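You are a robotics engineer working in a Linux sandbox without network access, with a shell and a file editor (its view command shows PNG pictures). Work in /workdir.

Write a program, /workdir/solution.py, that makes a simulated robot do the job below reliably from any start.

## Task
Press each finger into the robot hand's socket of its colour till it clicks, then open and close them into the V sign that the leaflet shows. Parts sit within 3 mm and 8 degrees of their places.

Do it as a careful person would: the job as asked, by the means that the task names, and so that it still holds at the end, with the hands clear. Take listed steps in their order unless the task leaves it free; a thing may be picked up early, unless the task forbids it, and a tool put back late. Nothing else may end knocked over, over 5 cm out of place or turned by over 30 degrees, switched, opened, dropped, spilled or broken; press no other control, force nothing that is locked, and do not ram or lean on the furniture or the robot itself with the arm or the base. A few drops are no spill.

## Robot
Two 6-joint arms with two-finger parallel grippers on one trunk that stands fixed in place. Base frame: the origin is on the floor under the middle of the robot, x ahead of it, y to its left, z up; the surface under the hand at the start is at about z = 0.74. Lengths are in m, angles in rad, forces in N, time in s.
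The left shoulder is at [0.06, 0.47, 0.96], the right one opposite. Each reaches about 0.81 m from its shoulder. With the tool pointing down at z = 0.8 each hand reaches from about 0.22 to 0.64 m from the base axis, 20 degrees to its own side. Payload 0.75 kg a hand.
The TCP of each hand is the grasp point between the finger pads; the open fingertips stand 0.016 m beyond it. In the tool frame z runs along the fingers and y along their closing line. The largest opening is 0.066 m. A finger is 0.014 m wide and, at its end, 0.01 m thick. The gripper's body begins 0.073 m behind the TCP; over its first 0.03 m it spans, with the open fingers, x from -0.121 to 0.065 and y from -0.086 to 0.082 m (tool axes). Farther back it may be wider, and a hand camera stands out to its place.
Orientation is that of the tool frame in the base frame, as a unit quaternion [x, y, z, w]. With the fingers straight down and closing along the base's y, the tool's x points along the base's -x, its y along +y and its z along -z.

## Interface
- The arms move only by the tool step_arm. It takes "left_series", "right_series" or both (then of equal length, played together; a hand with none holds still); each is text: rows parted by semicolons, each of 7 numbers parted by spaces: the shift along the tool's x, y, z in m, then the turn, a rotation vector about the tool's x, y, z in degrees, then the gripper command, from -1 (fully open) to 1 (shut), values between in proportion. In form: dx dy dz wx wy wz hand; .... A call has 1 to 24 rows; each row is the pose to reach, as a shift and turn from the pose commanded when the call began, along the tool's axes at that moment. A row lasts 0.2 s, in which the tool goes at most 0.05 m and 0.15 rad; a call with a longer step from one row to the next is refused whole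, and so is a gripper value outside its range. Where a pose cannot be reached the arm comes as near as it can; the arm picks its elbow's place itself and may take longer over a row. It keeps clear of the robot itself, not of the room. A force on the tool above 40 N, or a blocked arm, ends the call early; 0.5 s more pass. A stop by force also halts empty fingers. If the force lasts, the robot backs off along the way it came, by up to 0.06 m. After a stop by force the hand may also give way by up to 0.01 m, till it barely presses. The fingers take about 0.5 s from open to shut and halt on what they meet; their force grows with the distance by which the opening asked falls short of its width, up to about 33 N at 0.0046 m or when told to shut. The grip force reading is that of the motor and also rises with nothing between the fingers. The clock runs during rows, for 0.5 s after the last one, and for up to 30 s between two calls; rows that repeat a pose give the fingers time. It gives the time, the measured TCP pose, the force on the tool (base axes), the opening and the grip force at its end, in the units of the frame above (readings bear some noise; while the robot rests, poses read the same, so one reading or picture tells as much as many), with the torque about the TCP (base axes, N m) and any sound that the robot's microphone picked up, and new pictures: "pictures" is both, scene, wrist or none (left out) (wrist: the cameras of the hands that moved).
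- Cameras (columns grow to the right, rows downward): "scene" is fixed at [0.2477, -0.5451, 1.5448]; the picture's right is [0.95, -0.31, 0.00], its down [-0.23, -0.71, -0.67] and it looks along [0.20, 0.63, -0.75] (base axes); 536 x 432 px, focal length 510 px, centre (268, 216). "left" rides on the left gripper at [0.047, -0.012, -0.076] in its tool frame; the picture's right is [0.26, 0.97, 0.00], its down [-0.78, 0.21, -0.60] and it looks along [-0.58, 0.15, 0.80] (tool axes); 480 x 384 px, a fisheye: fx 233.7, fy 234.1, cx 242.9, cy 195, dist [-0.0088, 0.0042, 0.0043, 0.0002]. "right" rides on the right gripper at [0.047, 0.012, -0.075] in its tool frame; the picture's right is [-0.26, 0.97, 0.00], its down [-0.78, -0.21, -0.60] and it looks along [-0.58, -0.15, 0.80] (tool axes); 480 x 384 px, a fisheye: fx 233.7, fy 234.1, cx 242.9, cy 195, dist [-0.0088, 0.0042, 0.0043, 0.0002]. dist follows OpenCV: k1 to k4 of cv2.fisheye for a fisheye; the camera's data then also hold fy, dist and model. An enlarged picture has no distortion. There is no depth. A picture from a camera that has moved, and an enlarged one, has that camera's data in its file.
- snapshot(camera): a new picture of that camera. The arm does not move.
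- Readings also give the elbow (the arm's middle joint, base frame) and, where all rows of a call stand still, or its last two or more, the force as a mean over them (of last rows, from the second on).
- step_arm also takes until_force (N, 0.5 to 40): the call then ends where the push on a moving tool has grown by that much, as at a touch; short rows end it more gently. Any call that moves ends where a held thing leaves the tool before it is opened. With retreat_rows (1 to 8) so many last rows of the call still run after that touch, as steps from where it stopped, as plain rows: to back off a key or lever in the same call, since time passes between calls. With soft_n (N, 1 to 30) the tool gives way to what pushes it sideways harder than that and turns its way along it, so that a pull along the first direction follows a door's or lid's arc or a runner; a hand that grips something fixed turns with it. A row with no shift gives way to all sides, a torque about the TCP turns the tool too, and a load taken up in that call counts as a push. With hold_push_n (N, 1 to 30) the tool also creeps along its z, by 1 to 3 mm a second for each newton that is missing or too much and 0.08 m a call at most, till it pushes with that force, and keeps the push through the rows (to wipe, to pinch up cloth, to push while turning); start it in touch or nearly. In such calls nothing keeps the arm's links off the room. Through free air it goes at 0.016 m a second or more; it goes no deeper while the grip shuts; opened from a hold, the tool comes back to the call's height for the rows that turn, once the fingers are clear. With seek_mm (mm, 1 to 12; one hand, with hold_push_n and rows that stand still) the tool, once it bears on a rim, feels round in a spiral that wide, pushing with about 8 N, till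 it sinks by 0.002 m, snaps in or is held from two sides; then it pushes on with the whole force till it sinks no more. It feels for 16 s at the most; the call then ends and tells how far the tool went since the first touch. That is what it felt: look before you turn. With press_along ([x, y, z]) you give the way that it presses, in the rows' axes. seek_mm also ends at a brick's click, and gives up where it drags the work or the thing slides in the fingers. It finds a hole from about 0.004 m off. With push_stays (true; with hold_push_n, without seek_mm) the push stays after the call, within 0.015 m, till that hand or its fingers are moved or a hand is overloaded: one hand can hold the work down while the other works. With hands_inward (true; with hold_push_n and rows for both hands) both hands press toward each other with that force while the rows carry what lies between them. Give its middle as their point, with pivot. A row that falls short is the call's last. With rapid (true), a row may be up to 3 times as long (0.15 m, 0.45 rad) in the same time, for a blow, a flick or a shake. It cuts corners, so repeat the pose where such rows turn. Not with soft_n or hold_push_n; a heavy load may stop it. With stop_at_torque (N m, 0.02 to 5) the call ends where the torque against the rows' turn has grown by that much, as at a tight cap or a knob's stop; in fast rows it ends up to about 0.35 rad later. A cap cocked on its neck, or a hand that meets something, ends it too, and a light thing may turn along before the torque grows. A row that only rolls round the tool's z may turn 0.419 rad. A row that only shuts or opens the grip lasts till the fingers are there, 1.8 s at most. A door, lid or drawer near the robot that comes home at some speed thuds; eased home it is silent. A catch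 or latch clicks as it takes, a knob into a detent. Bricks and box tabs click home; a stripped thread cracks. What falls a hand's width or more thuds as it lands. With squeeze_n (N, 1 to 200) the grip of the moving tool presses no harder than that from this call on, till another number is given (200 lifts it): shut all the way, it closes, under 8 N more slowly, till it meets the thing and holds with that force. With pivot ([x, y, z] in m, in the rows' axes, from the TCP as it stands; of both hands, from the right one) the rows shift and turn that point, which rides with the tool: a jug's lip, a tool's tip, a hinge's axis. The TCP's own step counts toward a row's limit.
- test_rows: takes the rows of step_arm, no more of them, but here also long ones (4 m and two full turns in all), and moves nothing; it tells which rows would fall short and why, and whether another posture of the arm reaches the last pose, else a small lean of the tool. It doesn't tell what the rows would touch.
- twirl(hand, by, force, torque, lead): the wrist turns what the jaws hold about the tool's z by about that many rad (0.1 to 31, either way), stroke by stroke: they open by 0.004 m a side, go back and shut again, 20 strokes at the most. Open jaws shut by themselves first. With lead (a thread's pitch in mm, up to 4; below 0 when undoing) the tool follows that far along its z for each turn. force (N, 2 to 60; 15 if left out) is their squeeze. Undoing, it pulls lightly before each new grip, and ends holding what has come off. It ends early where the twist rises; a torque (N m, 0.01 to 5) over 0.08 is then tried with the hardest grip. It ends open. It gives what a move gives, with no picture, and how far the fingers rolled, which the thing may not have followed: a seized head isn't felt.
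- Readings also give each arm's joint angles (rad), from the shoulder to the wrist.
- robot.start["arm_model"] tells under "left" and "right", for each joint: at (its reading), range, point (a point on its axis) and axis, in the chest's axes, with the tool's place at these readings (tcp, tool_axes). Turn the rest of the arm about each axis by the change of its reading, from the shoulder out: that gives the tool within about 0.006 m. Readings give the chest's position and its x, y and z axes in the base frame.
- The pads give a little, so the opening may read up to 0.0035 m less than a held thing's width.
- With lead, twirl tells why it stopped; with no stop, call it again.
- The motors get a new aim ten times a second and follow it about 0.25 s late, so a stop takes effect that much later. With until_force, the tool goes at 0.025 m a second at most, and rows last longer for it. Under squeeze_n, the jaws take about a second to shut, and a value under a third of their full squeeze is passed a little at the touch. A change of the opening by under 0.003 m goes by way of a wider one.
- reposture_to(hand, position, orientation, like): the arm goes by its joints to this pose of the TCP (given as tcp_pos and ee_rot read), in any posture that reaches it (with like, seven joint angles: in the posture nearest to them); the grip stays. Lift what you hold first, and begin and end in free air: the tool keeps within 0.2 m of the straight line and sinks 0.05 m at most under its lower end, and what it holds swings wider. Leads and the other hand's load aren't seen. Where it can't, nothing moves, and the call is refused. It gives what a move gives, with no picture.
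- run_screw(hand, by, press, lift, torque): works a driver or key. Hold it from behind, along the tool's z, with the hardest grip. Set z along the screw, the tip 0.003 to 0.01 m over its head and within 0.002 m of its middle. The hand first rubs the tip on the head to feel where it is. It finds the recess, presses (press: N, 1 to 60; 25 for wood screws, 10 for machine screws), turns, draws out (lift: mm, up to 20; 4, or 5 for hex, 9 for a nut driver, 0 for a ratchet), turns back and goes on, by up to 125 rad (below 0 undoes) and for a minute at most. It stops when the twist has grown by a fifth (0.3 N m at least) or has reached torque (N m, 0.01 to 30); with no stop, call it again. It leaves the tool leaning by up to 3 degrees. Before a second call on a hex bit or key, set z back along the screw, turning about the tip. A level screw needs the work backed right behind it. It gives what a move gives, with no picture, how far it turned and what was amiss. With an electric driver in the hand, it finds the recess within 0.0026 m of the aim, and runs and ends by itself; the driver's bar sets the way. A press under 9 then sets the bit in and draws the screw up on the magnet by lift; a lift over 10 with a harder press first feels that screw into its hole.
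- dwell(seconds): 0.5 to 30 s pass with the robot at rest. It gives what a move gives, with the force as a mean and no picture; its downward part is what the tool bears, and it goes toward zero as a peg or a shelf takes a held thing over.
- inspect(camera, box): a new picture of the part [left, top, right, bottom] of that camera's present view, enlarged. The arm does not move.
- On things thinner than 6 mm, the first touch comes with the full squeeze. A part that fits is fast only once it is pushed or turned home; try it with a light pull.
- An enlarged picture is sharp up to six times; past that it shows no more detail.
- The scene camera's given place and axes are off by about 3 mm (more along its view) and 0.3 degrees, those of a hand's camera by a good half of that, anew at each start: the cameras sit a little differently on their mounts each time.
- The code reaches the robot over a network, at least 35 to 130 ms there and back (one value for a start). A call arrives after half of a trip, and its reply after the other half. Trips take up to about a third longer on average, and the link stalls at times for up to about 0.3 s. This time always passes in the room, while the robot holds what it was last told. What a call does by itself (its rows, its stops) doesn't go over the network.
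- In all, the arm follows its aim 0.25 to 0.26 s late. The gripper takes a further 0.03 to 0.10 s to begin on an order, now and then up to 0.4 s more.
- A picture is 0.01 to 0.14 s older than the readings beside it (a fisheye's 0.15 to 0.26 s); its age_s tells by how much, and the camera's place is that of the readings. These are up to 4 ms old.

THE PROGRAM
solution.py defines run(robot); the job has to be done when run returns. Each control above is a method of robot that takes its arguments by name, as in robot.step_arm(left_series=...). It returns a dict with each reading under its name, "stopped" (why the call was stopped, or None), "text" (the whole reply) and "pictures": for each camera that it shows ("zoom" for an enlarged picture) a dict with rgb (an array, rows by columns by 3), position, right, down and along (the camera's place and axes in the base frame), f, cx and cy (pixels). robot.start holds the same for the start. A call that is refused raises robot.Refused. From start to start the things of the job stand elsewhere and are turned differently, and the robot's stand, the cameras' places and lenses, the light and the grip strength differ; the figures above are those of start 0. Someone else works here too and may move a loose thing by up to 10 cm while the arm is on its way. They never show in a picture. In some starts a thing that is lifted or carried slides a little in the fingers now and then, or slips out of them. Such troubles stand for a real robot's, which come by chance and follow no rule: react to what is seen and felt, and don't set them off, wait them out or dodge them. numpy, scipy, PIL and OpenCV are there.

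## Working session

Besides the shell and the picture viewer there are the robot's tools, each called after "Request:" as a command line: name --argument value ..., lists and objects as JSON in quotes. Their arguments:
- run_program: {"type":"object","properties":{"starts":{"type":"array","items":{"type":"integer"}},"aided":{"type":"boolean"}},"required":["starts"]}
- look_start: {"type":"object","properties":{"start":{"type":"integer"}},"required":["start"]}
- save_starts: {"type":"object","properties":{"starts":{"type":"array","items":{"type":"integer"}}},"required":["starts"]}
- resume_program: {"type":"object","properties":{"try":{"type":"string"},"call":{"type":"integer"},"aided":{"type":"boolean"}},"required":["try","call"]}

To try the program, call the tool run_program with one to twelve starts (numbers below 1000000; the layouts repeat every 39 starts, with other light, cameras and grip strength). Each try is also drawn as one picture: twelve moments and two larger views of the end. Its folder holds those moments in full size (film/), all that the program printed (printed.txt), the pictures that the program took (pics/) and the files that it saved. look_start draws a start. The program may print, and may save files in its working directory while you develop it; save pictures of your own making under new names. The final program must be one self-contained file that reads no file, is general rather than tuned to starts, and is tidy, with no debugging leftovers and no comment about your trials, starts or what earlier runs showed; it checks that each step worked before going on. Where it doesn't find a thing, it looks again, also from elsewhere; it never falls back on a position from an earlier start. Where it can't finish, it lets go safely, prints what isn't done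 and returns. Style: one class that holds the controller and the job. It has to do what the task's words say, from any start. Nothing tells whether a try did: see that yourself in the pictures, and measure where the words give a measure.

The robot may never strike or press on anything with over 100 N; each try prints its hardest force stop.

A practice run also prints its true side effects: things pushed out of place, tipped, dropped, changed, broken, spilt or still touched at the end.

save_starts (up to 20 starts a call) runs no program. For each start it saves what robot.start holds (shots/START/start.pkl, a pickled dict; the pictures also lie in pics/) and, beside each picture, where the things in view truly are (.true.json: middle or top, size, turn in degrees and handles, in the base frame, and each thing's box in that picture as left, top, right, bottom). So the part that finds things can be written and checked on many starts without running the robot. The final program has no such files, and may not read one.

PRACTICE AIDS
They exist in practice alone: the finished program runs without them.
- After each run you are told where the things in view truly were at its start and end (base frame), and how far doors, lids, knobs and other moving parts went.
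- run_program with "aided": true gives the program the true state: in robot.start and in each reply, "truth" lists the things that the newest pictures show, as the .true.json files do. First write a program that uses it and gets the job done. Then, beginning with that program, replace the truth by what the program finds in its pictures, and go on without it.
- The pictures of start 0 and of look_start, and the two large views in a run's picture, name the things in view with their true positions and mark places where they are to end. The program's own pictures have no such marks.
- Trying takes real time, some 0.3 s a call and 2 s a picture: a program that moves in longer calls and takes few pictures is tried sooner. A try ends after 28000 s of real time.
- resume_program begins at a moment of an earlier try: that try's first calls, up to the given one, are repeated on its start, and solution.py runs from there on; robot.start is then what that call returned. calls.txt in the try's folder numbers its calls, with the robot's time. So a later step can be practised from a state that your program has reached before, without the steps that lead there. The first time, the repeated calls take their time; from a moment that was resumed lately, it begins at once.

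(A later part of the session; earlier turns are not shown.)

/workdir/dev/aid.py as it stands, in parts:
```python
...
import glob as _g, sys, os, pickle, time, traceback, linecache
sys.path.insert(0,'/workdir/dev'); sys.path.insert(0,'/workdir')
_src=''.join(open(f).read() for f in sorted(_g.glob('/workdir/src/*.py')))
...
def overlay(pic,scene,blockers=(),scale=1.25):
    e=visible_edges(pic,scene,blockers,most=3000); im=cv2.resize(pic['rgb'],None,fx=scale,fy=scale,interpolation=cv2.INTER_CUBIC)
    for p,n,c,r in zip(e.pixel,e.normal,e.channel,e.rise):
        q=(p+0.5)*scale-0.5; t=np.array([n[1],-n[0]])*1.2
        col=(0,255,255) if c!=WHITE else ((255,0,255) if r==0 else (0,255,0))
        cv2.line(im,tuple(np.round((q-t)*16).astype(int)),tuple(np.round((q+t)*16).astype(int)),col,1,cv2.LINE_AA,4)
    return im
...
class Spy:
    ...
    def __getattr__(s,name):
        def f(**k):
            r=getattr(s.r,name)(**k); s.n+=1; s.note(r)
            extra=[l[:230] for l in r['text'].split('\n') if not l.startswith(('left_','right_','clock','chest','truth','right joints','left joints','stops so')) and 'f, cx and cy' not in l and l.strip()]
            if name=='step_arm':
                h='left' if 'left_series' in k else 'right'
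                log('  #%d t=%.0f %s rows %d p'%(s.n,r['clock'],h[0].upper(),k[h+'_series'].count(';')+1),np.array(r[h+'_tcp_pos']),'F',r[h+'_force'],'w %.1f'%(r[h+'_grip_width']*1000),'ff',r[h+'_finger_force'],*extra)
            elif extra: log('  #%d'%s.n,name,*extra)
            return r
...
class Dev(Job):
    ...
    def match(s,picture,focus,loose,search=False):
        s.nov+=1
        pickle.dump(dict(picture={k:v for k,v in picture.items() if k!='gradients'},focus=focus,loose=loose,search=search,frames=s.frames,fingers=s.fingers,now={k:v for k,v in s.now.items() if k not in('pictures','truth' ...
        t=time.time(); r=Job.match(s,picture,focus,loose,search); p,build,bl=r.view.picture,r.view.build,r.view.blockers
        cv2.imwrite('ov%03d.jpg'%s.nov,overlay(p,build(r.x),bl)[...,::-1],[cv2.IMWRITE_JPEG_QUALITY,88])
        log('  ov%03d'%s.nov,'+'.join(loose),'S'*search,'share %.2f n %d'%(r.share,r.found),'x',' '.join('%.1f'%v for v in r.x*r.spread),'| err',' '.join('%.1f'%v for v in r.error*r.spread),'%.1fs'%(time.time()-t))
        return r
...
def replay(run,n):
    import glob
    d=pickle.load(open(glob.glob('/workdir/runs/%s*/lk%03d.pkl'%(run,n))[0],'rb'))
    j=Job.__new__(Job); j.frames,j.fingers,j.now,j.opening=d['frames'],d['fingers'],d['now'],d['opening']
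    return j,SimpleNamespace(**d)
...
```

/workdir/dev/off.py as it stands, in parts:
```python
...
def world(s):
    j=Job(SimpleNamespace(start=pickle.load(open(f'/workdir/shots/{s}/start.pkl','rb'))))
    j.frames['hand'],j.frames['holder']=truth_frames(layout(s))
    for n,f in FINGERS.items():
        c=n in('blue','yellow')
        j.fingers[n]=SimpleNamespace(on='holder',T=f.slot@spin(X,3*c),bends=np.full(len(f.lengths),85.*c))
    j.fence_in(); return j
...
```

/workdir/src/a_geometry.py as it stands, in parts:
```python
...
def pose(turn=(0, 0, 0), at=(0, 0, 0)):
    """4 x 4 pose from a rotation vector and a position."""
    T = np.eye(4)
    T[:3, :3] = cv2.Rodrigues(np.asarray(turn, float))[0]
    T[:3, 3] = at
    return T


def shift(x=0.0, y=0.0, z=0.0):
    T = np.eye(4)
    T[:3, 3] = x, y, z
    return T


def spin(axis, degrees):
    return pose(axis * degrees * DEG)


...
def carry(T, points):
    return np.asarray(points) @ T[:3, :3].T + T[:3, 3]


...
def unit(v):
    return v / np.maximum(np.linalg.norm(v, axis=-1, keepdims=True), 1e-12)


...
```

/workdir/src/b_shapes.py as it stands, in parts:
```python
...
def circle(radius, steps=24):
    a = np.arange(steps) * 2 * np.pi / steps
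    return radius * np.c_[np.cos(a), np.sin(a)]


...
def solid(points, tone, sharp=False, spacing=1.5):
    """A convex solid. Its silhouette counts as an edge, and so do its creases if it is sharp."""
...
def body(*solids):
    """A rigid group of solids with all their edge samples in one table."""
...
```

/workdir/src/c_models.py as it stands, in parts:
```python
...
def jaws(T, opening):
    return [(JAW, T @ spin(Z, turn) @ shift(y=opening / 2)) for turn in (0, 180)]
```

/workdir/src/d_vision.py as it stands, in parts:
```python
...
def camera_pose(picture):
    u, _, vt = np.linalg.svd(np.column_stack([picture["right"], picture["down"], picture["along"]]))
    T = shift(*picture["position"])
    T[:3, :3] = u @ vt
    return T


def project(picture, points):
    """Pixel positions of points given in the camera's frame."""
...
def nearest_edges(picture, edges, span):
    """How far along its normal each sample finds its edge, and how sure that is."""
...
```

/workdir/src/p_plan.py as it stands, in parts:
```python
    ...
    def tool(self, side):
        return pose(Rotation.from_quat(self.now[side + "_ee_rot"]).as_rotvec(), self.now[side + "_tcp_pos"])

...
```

View /workdir/tmp/m.png

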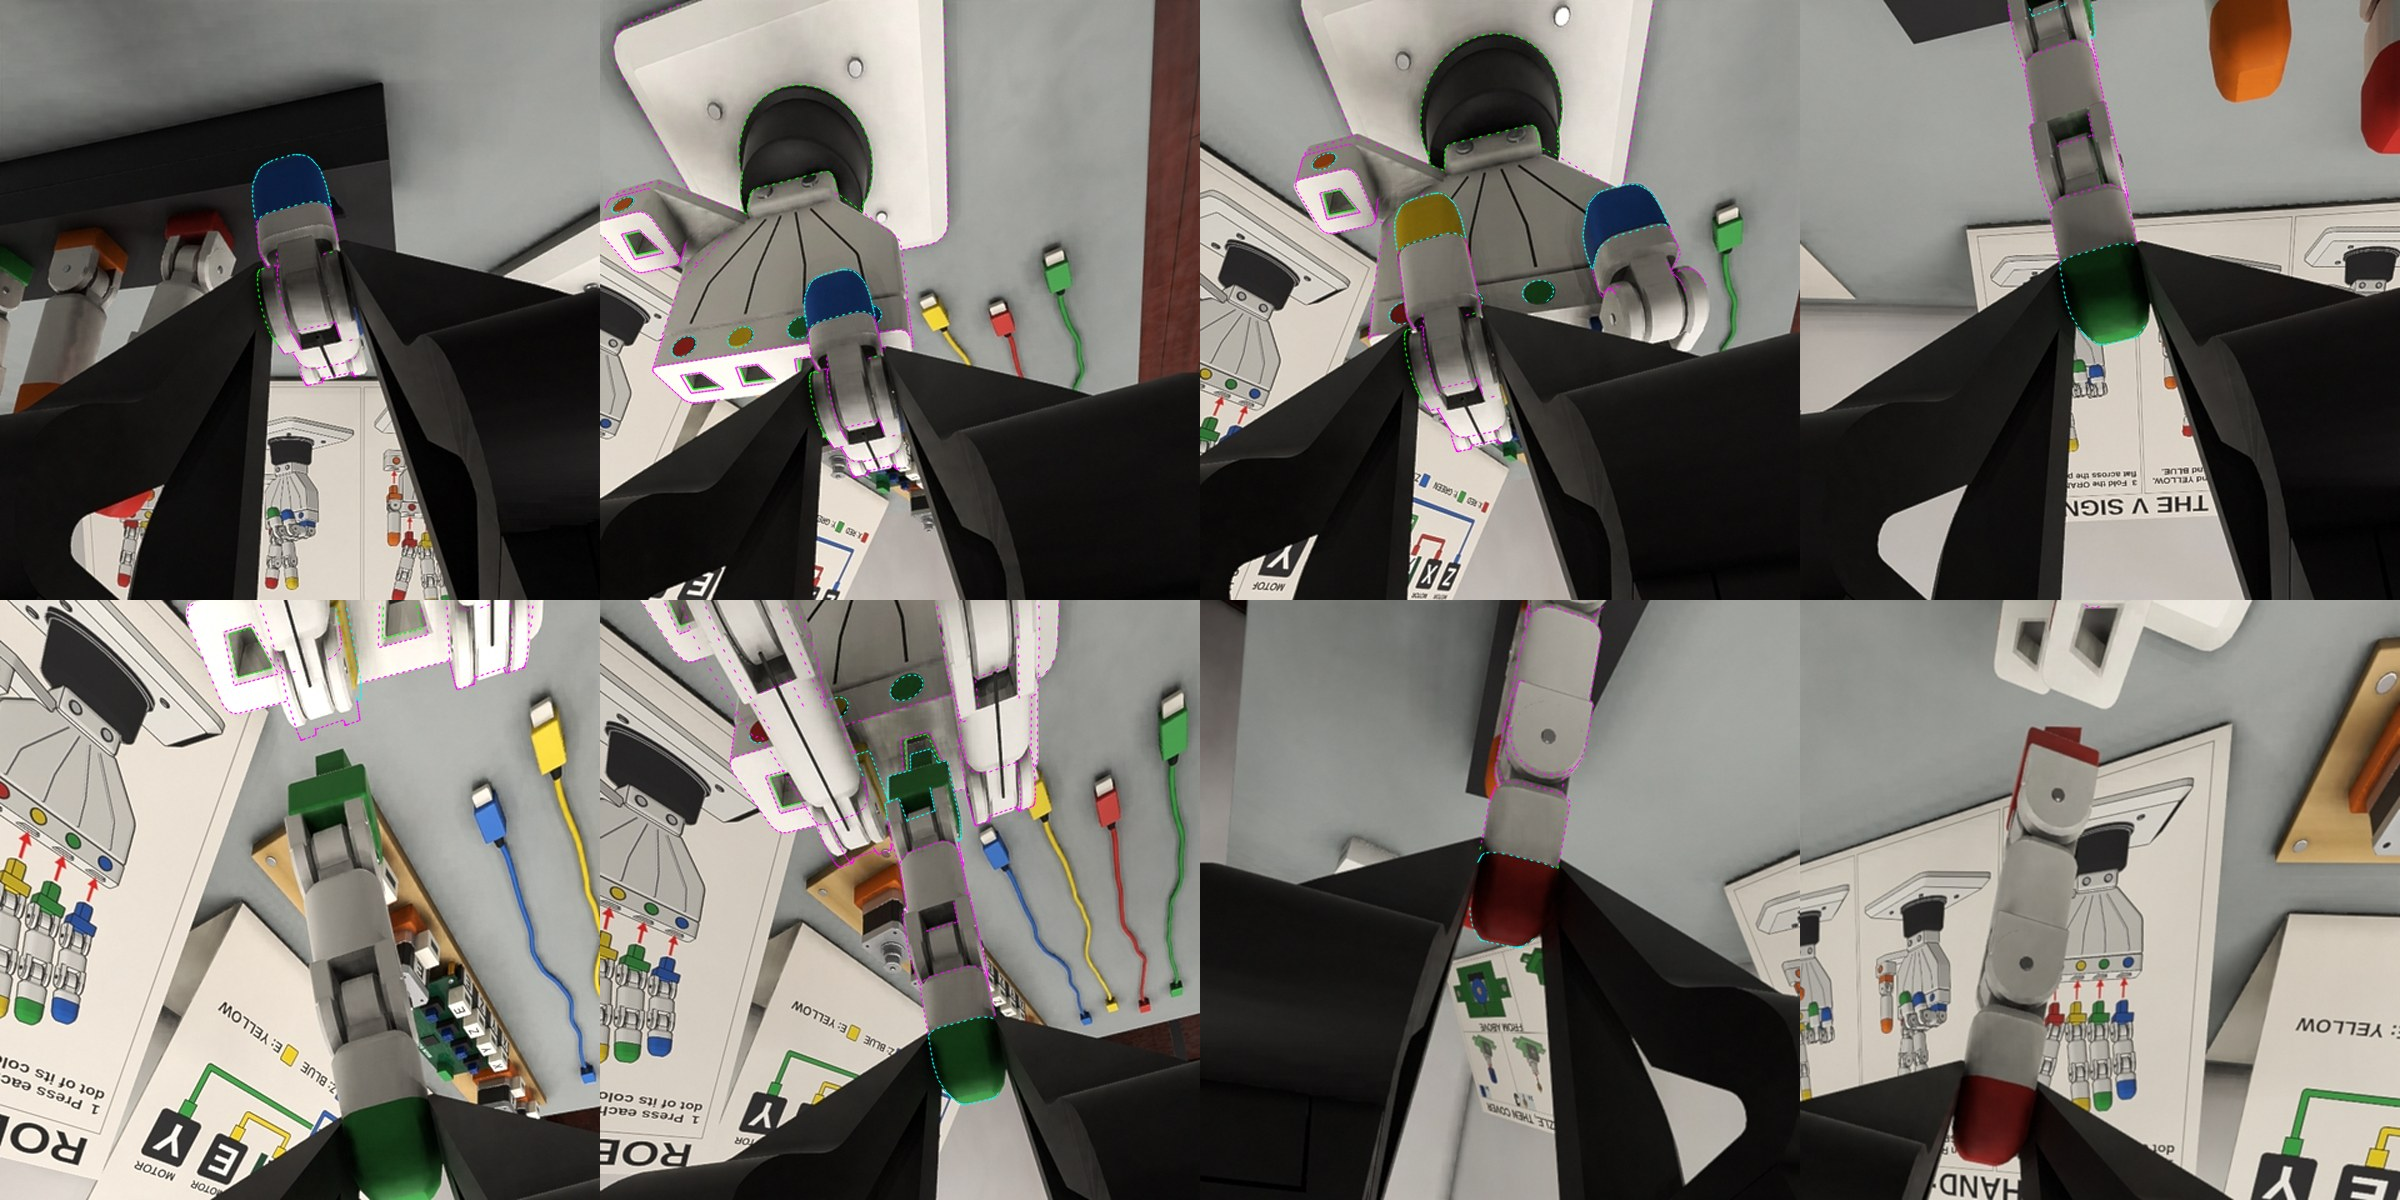

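```bash
cd /workdir; cat > tmp/j1.py <<'E'
import sys; sys.path.insert(0,'/workdir/dev')
from aid import *
ims=[]
for run,n in (('017',1),('017',39),('017',51)):
    j,d=replay(run,n); side='left' if n==51 else 'right'
    C=inv(camera_pose(d.picture)); sc=[(b,C@T) for b,T in jaws(j.tool(side),j.now[side+'_grip_width'])]
    p=dict(d.picture); p['rgb']=(255*(p['rgb']/255.)**0.5).astype(np.uint8)
    ims.append(overlay(p,sc,scale=1.6))
mont_=np.hstack(ims); cv2.imwrite('tmp/m.png',mont_[...,::-1])
E
python3 tmp/j1.py
```

```text
(no output)
```

View /workdir/tmp/m.png

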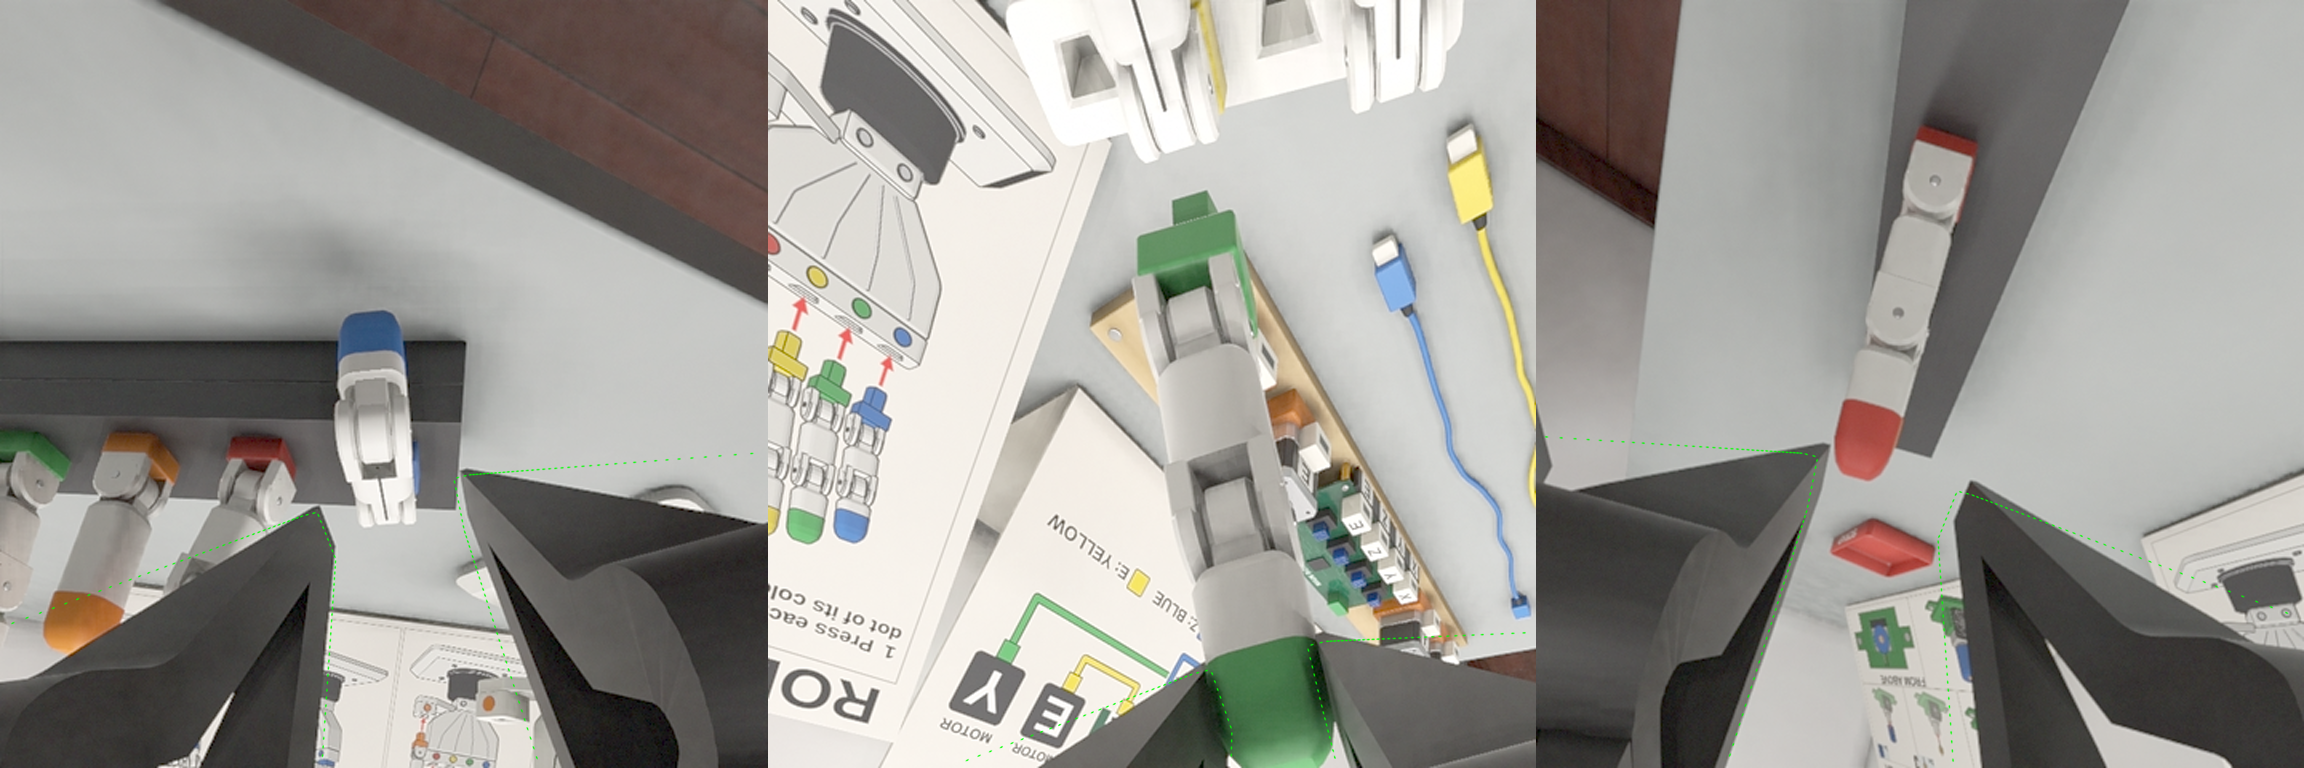

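```bash
cd /workdir; cat > tmp/j2.py <<'E'
import sys; sys.path.insert(0,'/workdir/dev')
from aid import *
from scipy.optimize import least_squares
import scipy.sparse
D=[]
def tool(r,h): return pose(Rotation.from_quat(r[h+'_ee_rot']).as_rotvec(),r[h+'_tcp_pos'])
for s in range(0,39):
    r=pickle.load(open(f'/workdir/shots/{s}/start.pkl','rb'))
    for h in SIDES: D.append((r['pictures'][h],inv(camera_pose(r['pictures'][h]))@tool(r,h),r[h+'_grip_width'],len(D)))
G=len(D)
for run,n,h,g in [('017',n,'right',G) for n in(1,2,16,17,31)]+[('017',n,'left',G+1) for n in(51,52)]:
    j,d=replay(run,n); D.append((d.picture,inv(camera_pose(d.picture))@j.tool(h),j.now[h+'_grip_width'],g))
G+=2
def verts(p):
    w0,t0,z0,w1,s1,w2,t1,s0,w3=p
    return np.array([[s*x,y,z] for s in(1,-1) for x,y,z in((w0,s0,z0),(w3,t0,z0),(w1,s1,-20),(w2,t1,-20))])*MM
ED=[(0,1),(4,5),(0,4),(1,5),(0,2),(1,3),(4,6),(5,7)]
def samples(p,m,d):
    pic,C,w,_=d; V=verts(p); out=[]
    for turn in(0,180):
        out.append(carry(C@shift(*m*MM)@spin(Z,turn)@shift(y=w/2),V))
    return np.array(out)
p=np.array([6,3,16,19,1,19,12,0,6.]); M=np.zeros((G,3))
for reach in (10,8,5,3,2,2):
    obs=[]
    for d in D:
        V=samples(p,M[d[3]],d); pic=d[0]; rows=[]
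        for k in(0,1):
            fl=V[k][:,:2]/V[k][:,2:]; hull=ConvexHull(fl); c=project(pic,V[k].mean(0))
            for a,b in ED:
                if any({a,b}==set(s) for s in hull.simplices):
                    L=np.linalg.norm(project(pic,V[k][a])-project(pic,V[k][b])); n=int(L/3)
                    for t in (np.arange(n)+.5)/max(n,1):
                        P=V[k][a]*(1-t)+V[k][b]*t; px=project(pic,P); tn=unit(project(pic,P+1e-3*(V[k][b]-V[k][a]))-px); nm=np.array([tn[1],-tn[0]]); nm*=np.sign(nm@(px-c))
                        rows.append((k,a,b,t,*px,*nm))
        R=np.array(rows); e=SimpleNamespace(pixel=R[:,4:6],normal=R[:,6:8],channel=np.zeros(len(R),int),rise=np.ones(len(R)))
        gap,st=nearest_edges(pic,e,reach); ok=st>0.5
        obs.append((R[ok],(e.pixel+gap[:,None]*e.normal)[ok]))
    def one(p,m,d,o):
        V=samples(p,m,d); R,tg=o; k,a,b=R[:,:3].astype(int).T; t=R[:,3:4]
        return ((project(d[0],V[k,a]*(1-t)+V[k,b]*t)-tg)*R[:,6:8]).sum(1)
    for it in range(3):
        H=np.diag(np.r_[np.full(9,.01),np.full(3*G,1/1.5**2)]); g=-H@np.r_[np.zeros(9),M.ravel()]; al=[]
        for d,o in zip(D,obs):
            m=M[d[3]]; r=one(p,m,d,o); al+=list(r)
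            J=np.c_[np.array([one(p+1e-3*e,m,d,o)-r for e in np.eye(9)]).T,np.array([one(p,m+1e-3*e,d,o)-r for e in np.eye(3)]).T]*1e3
            w=1/(1+(r/(0.3*reach))**2)**2; ix=np.r_[0:9,9+3*d[3]:12+3*d[3]]
            H[np.ix_(ix,ix)]+=J.T*w@J; g[ix]-=J.T@(w*r)
        dx=np.linalg.solve(H,g); p=p+dx[:9]; M=M+dx[9:].reshape(-1,3)
    print(reach,p.round(2),'mad',np.median(np.abs(al)).round(2),'mount sd',M.std(0).round(2),M[-2:].round(1).tolist(),M[40:42].round(1).tolist())
print(np.sqrt(np.diag(np.linalg.inv(H)))[:15].round(2))
ims=[]
for d in (D[0],D[41],D[-7],D[-1]):
    b=body(solid(verts(p)/MM,BLACK)); pic=dict(d[0]); pic['rgb']=(255*(pic['rgb']/255.)**0.6).astype(np.uint8)
    im=overlay(pic,[(b,d[1]@shift(*M[d[3]]*MM)@spin(Z,t)@shift(y=d[2]/2)) for t in(0,180)],scale=2); ims.append(im[200:760])
cv2.imwrite('tmp/m.png',np.vstack([np.hstack(ims[:2]),np.hstack(ims[2:])])[...,::-1])
E
python3 tmp/j2.py
```

```text
Shell command timed out.
Tool interaction exceeded 880.0 seconds.
```

View /workdir/tmp/m.png

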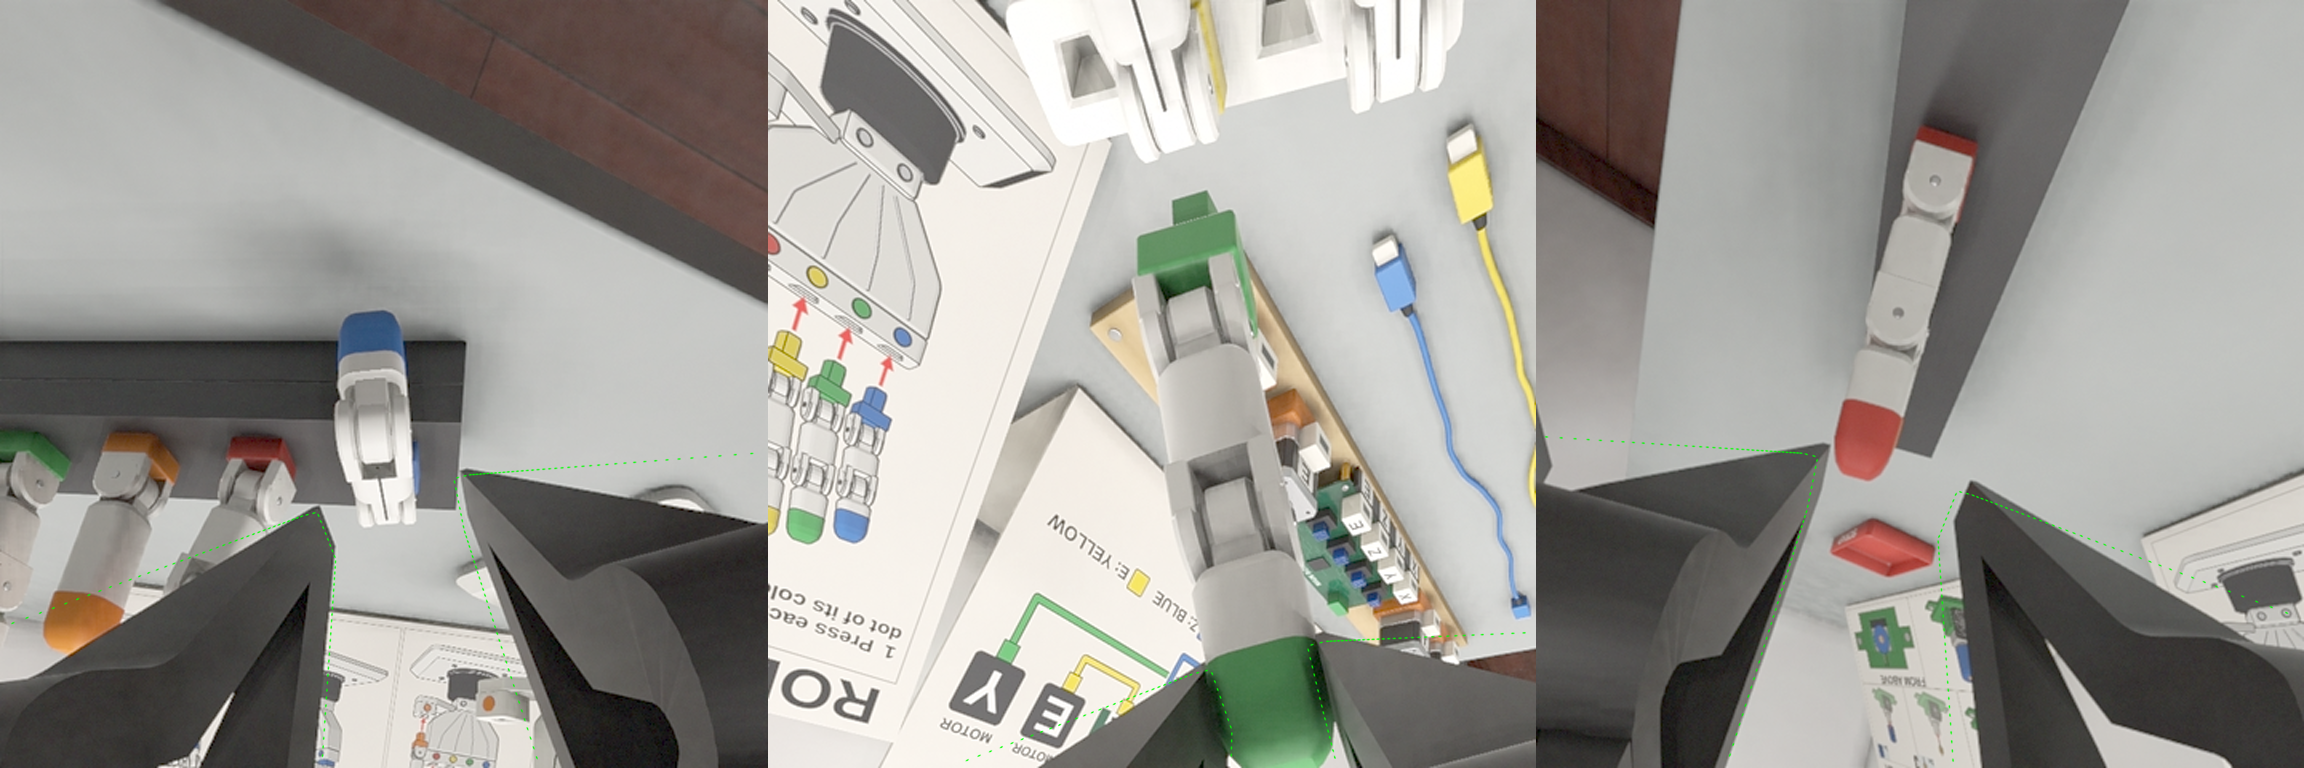

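```bash

```

```text
(no output)
```

```bash
cd /workdir; pkill -f j2.py; free -m; sed -i 's/gap,st=nearest_edges(pic,e,reach);/gap,st=nearest_edges(pic,e,reach); pic.pop("gradients");/' tmp/j2.py; export OMP_NUM_THREADS=1 OPENBLAS_NUM_THREADS=1; ulimit -v 2500000; timeout 300 python3 tmp/j2.py
```

```text
               total        used        free      shared  buff/cache   available
Mem:            3987         262        3813          13          70        3724
Swap:              0           0           0
10 [ 4.88  4.49 22.01 24.52  5.87 14.47 24.22  2.19  4.51] mad 1.15 mount sd [1.56 1.2  2.45] [[-4.7, -1.5, 10.6], [-2.5, 3.3, 8.3]] [[1.5, 2.4, -0.0], [1.1, 0.7, -1.9]]
8 [ 4.88  4.49 21.12 22.82  7.03 14.47 24.22  1.61  4.51] mad 0.44 mount sd [1.73 1.43 2.63] [[-3.6, -0.7, 8.1], [-2.2, 4.0, 8.2]] [[1.5, 2.8, 0.4], [0.8, 0.6, -2.1]]
5 [ 5.11  4.49 21.09 21.64  6.52 14.47 24.22  1.65  4.51] mad 0.29 mount sd [1.71 1.36 2.29] [[-3.2, -0.5, 7.0], [-1.9, 3.9, 7.6]] [[1.6, 2.8, 0.4], [1.0, 0.6, -2.1]]
3 [ 5.21  4.7  21.5  21.09  6.37 14.47 24.22  1.81  5.53] mad 0.21 mount sd [1.66 1.36 2.1 ] [[-3.4, -0.4, 6.9], [-2.1, 3.9, 7.7]] [[1.4, 2.8, 0.6], [0.9, 0.6, -1.8]]
2 [ 5.03  3.8  21.3  19.43  5.74 14.67 24.14  1.81  5.77] mad 0.13 mount sd [1.61 1.31 1.74] [[-3.2, -0.2, 5.8], [-1.8, 3.5, 6.2]] [[1.2, 2.8, 1.0], [0.7, 0.6, -1.4]]
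2 [ 1.96 -6.85 16.82 14.95  3.84 11.54 35.27  0.28 10.59] mad 0.15 mount sd [1.45 1.12 1.41] [[-1.3, 1.0, 0.3], [0.3, 2.0, 1.5]] [[0.4, 2.1, 1.1], [-0.1, 1.1, -1.2]]
[0.29 0.97 0.52 0.45 0.22 0.88 3.22 0.17 0.48 0.21 0.09 0.37 0.2  0.09 0.35]
```

```bash
cd /workdir; python3 - <<'E'
import pickle,cv2,numpy as np
ims=[]
for s,h in((0,'left'),(5,'right')):
    p=pickle.load(open(f'shots/{s}/start.pkl','rb'))['pictures'][h]['rgb']
    ims.append(cv2.resize((255*(p[130:384]/255.)**0.5).astype(np.uint8),None,fx=3.5,fy=3.5,interpolation=cv2.INTER_CUBIC))
cv2.imwrite('tmp/m2.png',np.vstack(ims)[...,::-1])
E
```

```text
(no output)
```

View /workdir/tmp/m2.png

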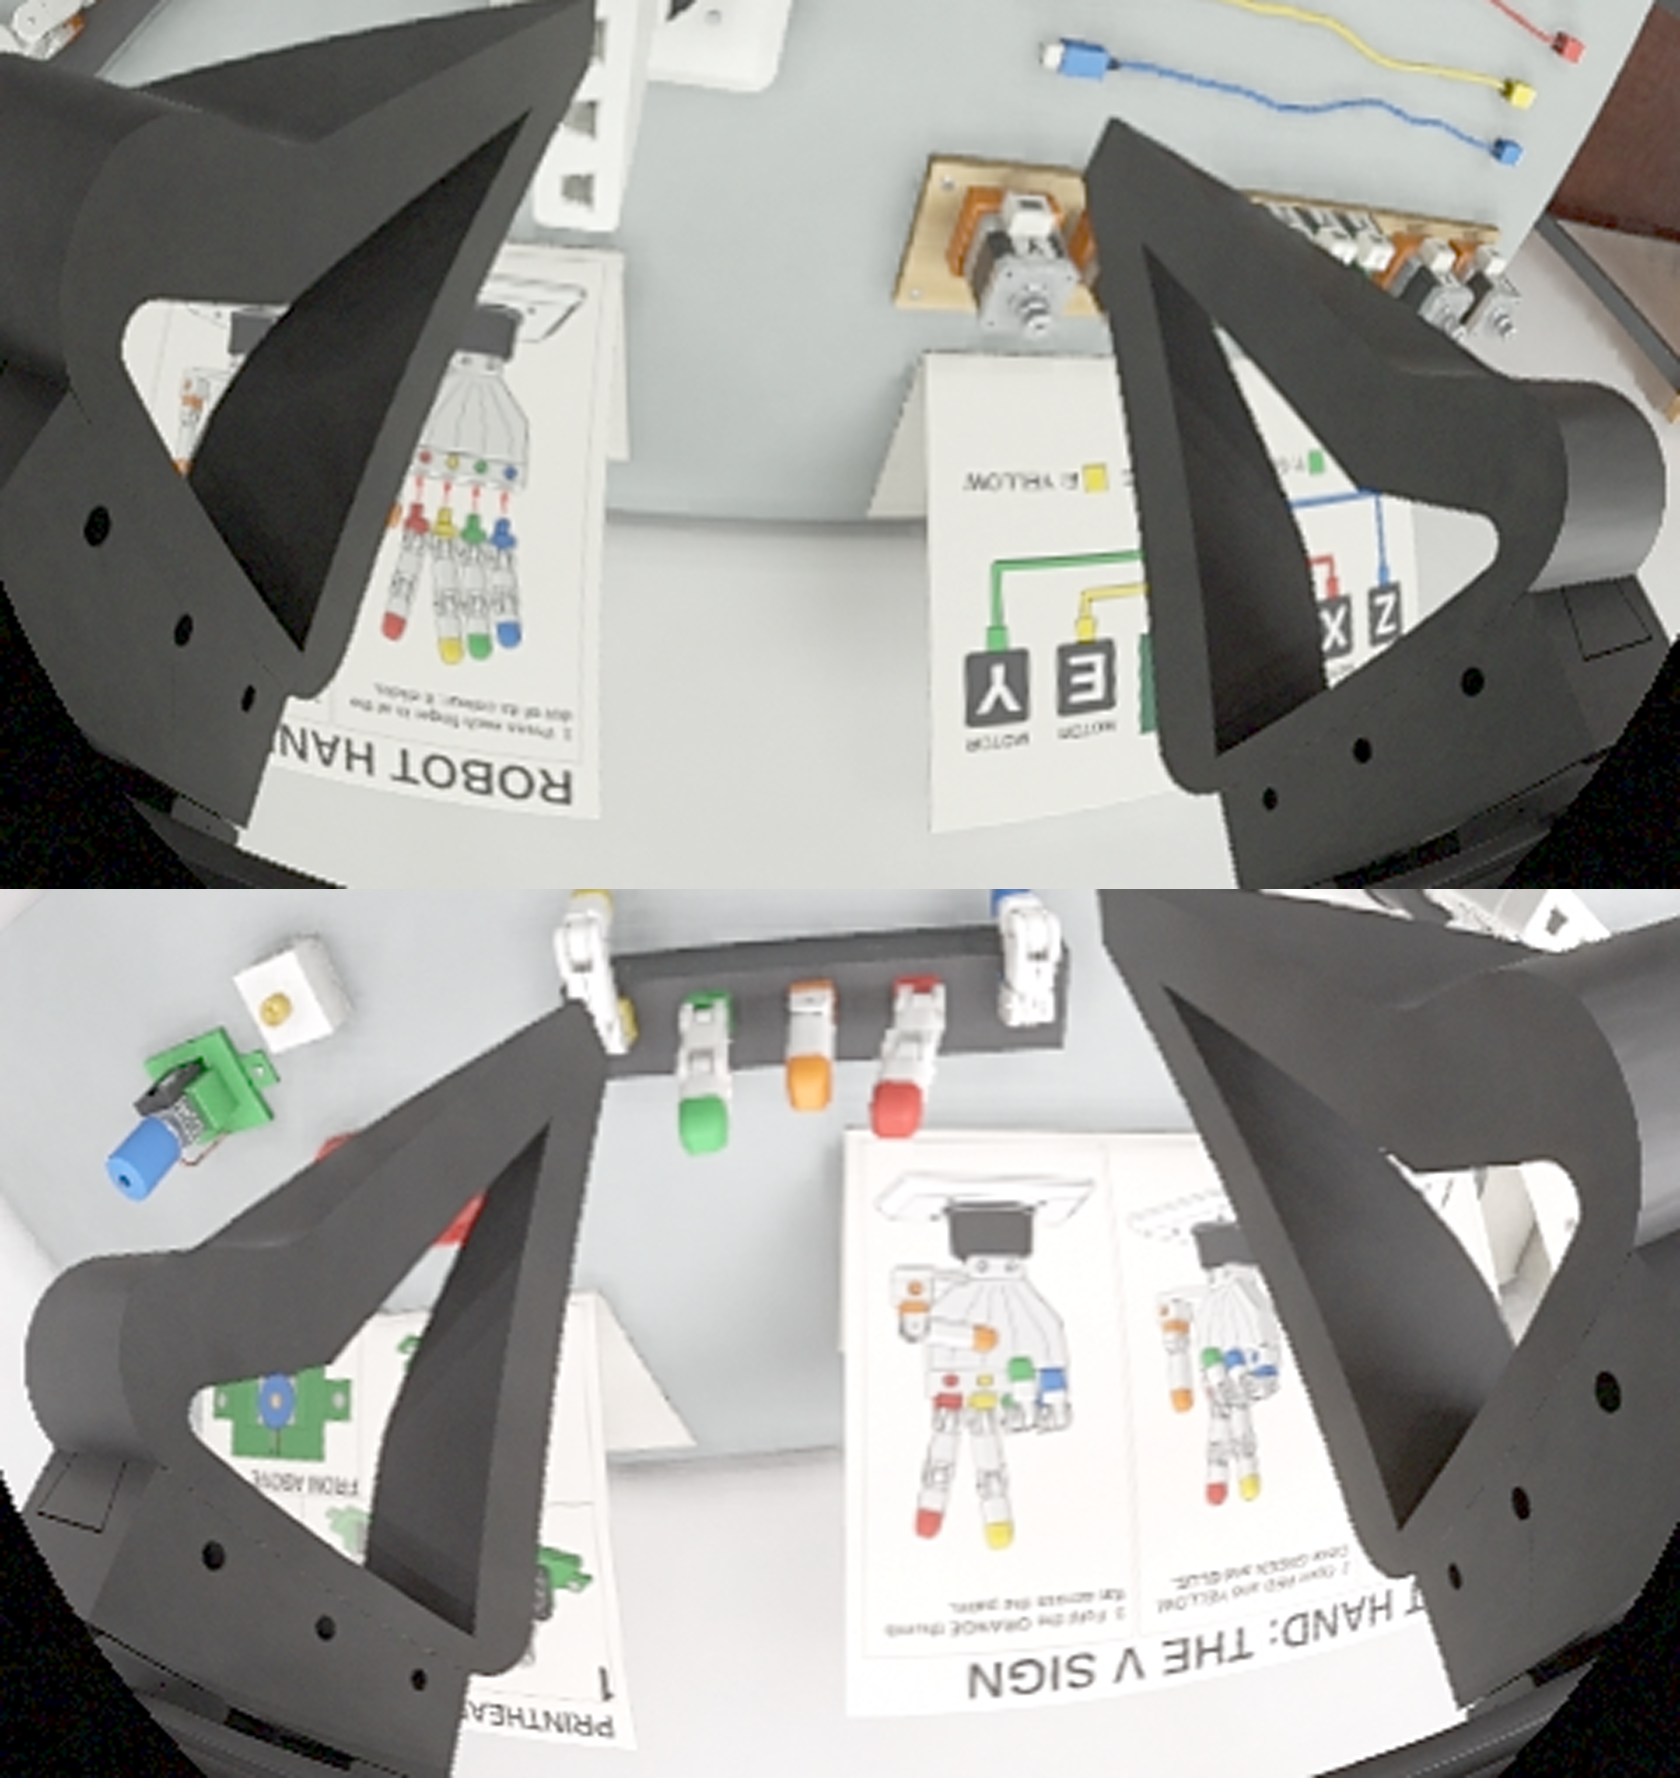

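```bash
cd /workdir; python3 - <<'E'
s=open('tmp/j2.py').read()
a=s.index('def verts'); b=s.index('def samples')
s=s[:a]+'''def verts(p):
    w0,s0,z0,w1,s1,w2,t1,t0,w3=p
    return np.array([(w0,s0,z0),(-w0,s0,z0),(-w1,s1,-20),(w2,t1,-10),(0,6,0)])*MM
ED=[(0,1),(1,2),(0,3)]
'''+s[b:]
s=s.replace('''    for turn in(0,180):
        out.append(carry(C@shift(*m*MM)@spin(Z,turn)@shift(y=w/2),V))''','''    for sg in(1,-1):
        out.append(carry(C@shift(*m*MM),(V+[0,w/2,0])*[1,sg,1]))''')
s=s.replace("p=np.array([6,3,16,19,1,19,12,0,6.])","p=np.array([6,0,16,19,1,13,14,0,6.])").replace("if any({a,b}==set(s) for s in hull.simplices):","if 1:").replace("V[k].mean(0)","V[k][[0,1,2,3]].mean(0)")
s=s.replace("(10,8,5,3,2,2)","(12,8,5,3,2,2,2)")
a=s.index('ims=[]')
s=s[:a]+'''ims=[]
for d in (D[0],D[41],D[-7],D[-1]):
    pic=d[0]; im=cv2.resize((255*(pic['rgb']/255.)**0.6).astype(np.uint8),None,fx=2,fy=2,interpolation=cv2.INTER_CUBIC)
    for V in samples(p,M[d[3]],d):
        for a,b in ED:
            for q in project(pic,np.linspace(V[a],V[b],14)): cv2.circle(im,tuple(np.round(((q+.5)*2-.5)*16).astype(int)),16,(0,255,0),-1,cv2.LINE_AA,4)
    ims.append(im[200:760] if 'model' in pic else im[400:960])
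cv2.imwrite('tmp/m.png',np.vstack([np.hstack(ims[:2]),np.hstack(ims[2:])])[...,::-1])
'''
open('tmp/j2.py','w').write(s)
E
export OMP_NUM_THREADS=1 OPENBLAS_NUM_THREADS=1; ulimit -v 2500000; timeout 300 python3 tmp/j2.py
```

```text
12 [ 5.22  2.09 21.74 21.22  5.48 10.86 20.23  0.    6.  ] mad 0.92 mount sd [1.65 1.21 2.72] [[-3.8, -1.1, 9.0], [-4.6, 3.0, 12.8]] [[1.8, 2.5, 0.0], [1.2, 0.8, -1.9]]
8 [ 5.47  1.95 21.44 19.5   5.72 11.07 17.88  0.    6.  ] mad 0.19 mount sd [1.58 1.38 2.33] [[-2.9, -0.3, 7.4], [-1.8, 3.7, 8.7]] [[1.5, 2.8, 1.1], [0.9, 0.6, -1.4]]
5 [ 5.48  1.92 21.29 19.55  5.68 10.89 18.59  0.    6.  ] mad 0.17 mount sd [1.62 1.39 2.23] [[-2.9, -0.3, 7.3], [-1.7, 3.8, 8.6]] [[1.5, 2.8, 1.3], [0.9, 0.6, -1.3]]
3 [ 5.48  1.98 21.43 19.61  5.75 10.91 18.75  0.    6.  ] mad 0.16 mount sd [1.64 1.4  2.22] [[-3.0, -0.3, 7.6], [-1.8, 3.8, 8.5]] [[1.4, 2.8, 1.3], [0.9, 0.6, -1.3]]
2 [ 5.48  2.02 21.57 19.63  5.79 10.92 18.95  0.    6.  ] mad 0.16 mount sd [1.64 1.41 2.18] [[-3.1, -0.4, 7.7], [-1.7, 3.8, 8.1]] [[1.4, 2.8, 1.3], [0.8, 0.6, -1.3]]
2 [ 5.47  2.03 21.59 19.64  5.8  10.92 18.98  0.    6.  ] mad 0.15 mount sd [1.64 1.41 2.18] [[-3.2, -0.4, 7.7], [-1.6, 3.7, 8.0]] [[1.3, 2.8, 1.3], [0.8, 0.6, -1.3]]
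2 [ 5.47  2.03 21.6  19.65  5.81 10.92 19.01  0.    6.  ] mad 0.15 mount sd [1.65 1.41 2.18] [[-3.2, -0.4, 7.8], [-1.6, 3.7, 7.9]] [[1.3, 2.8, 1.3], [0.8, 0.6, -1.3]]
[ 0.03  0.1   0.34  0.18  0.14  0.12  0.41 10.   10.    0.16  0.08  0.32  0.17  0.08  0.32]
```

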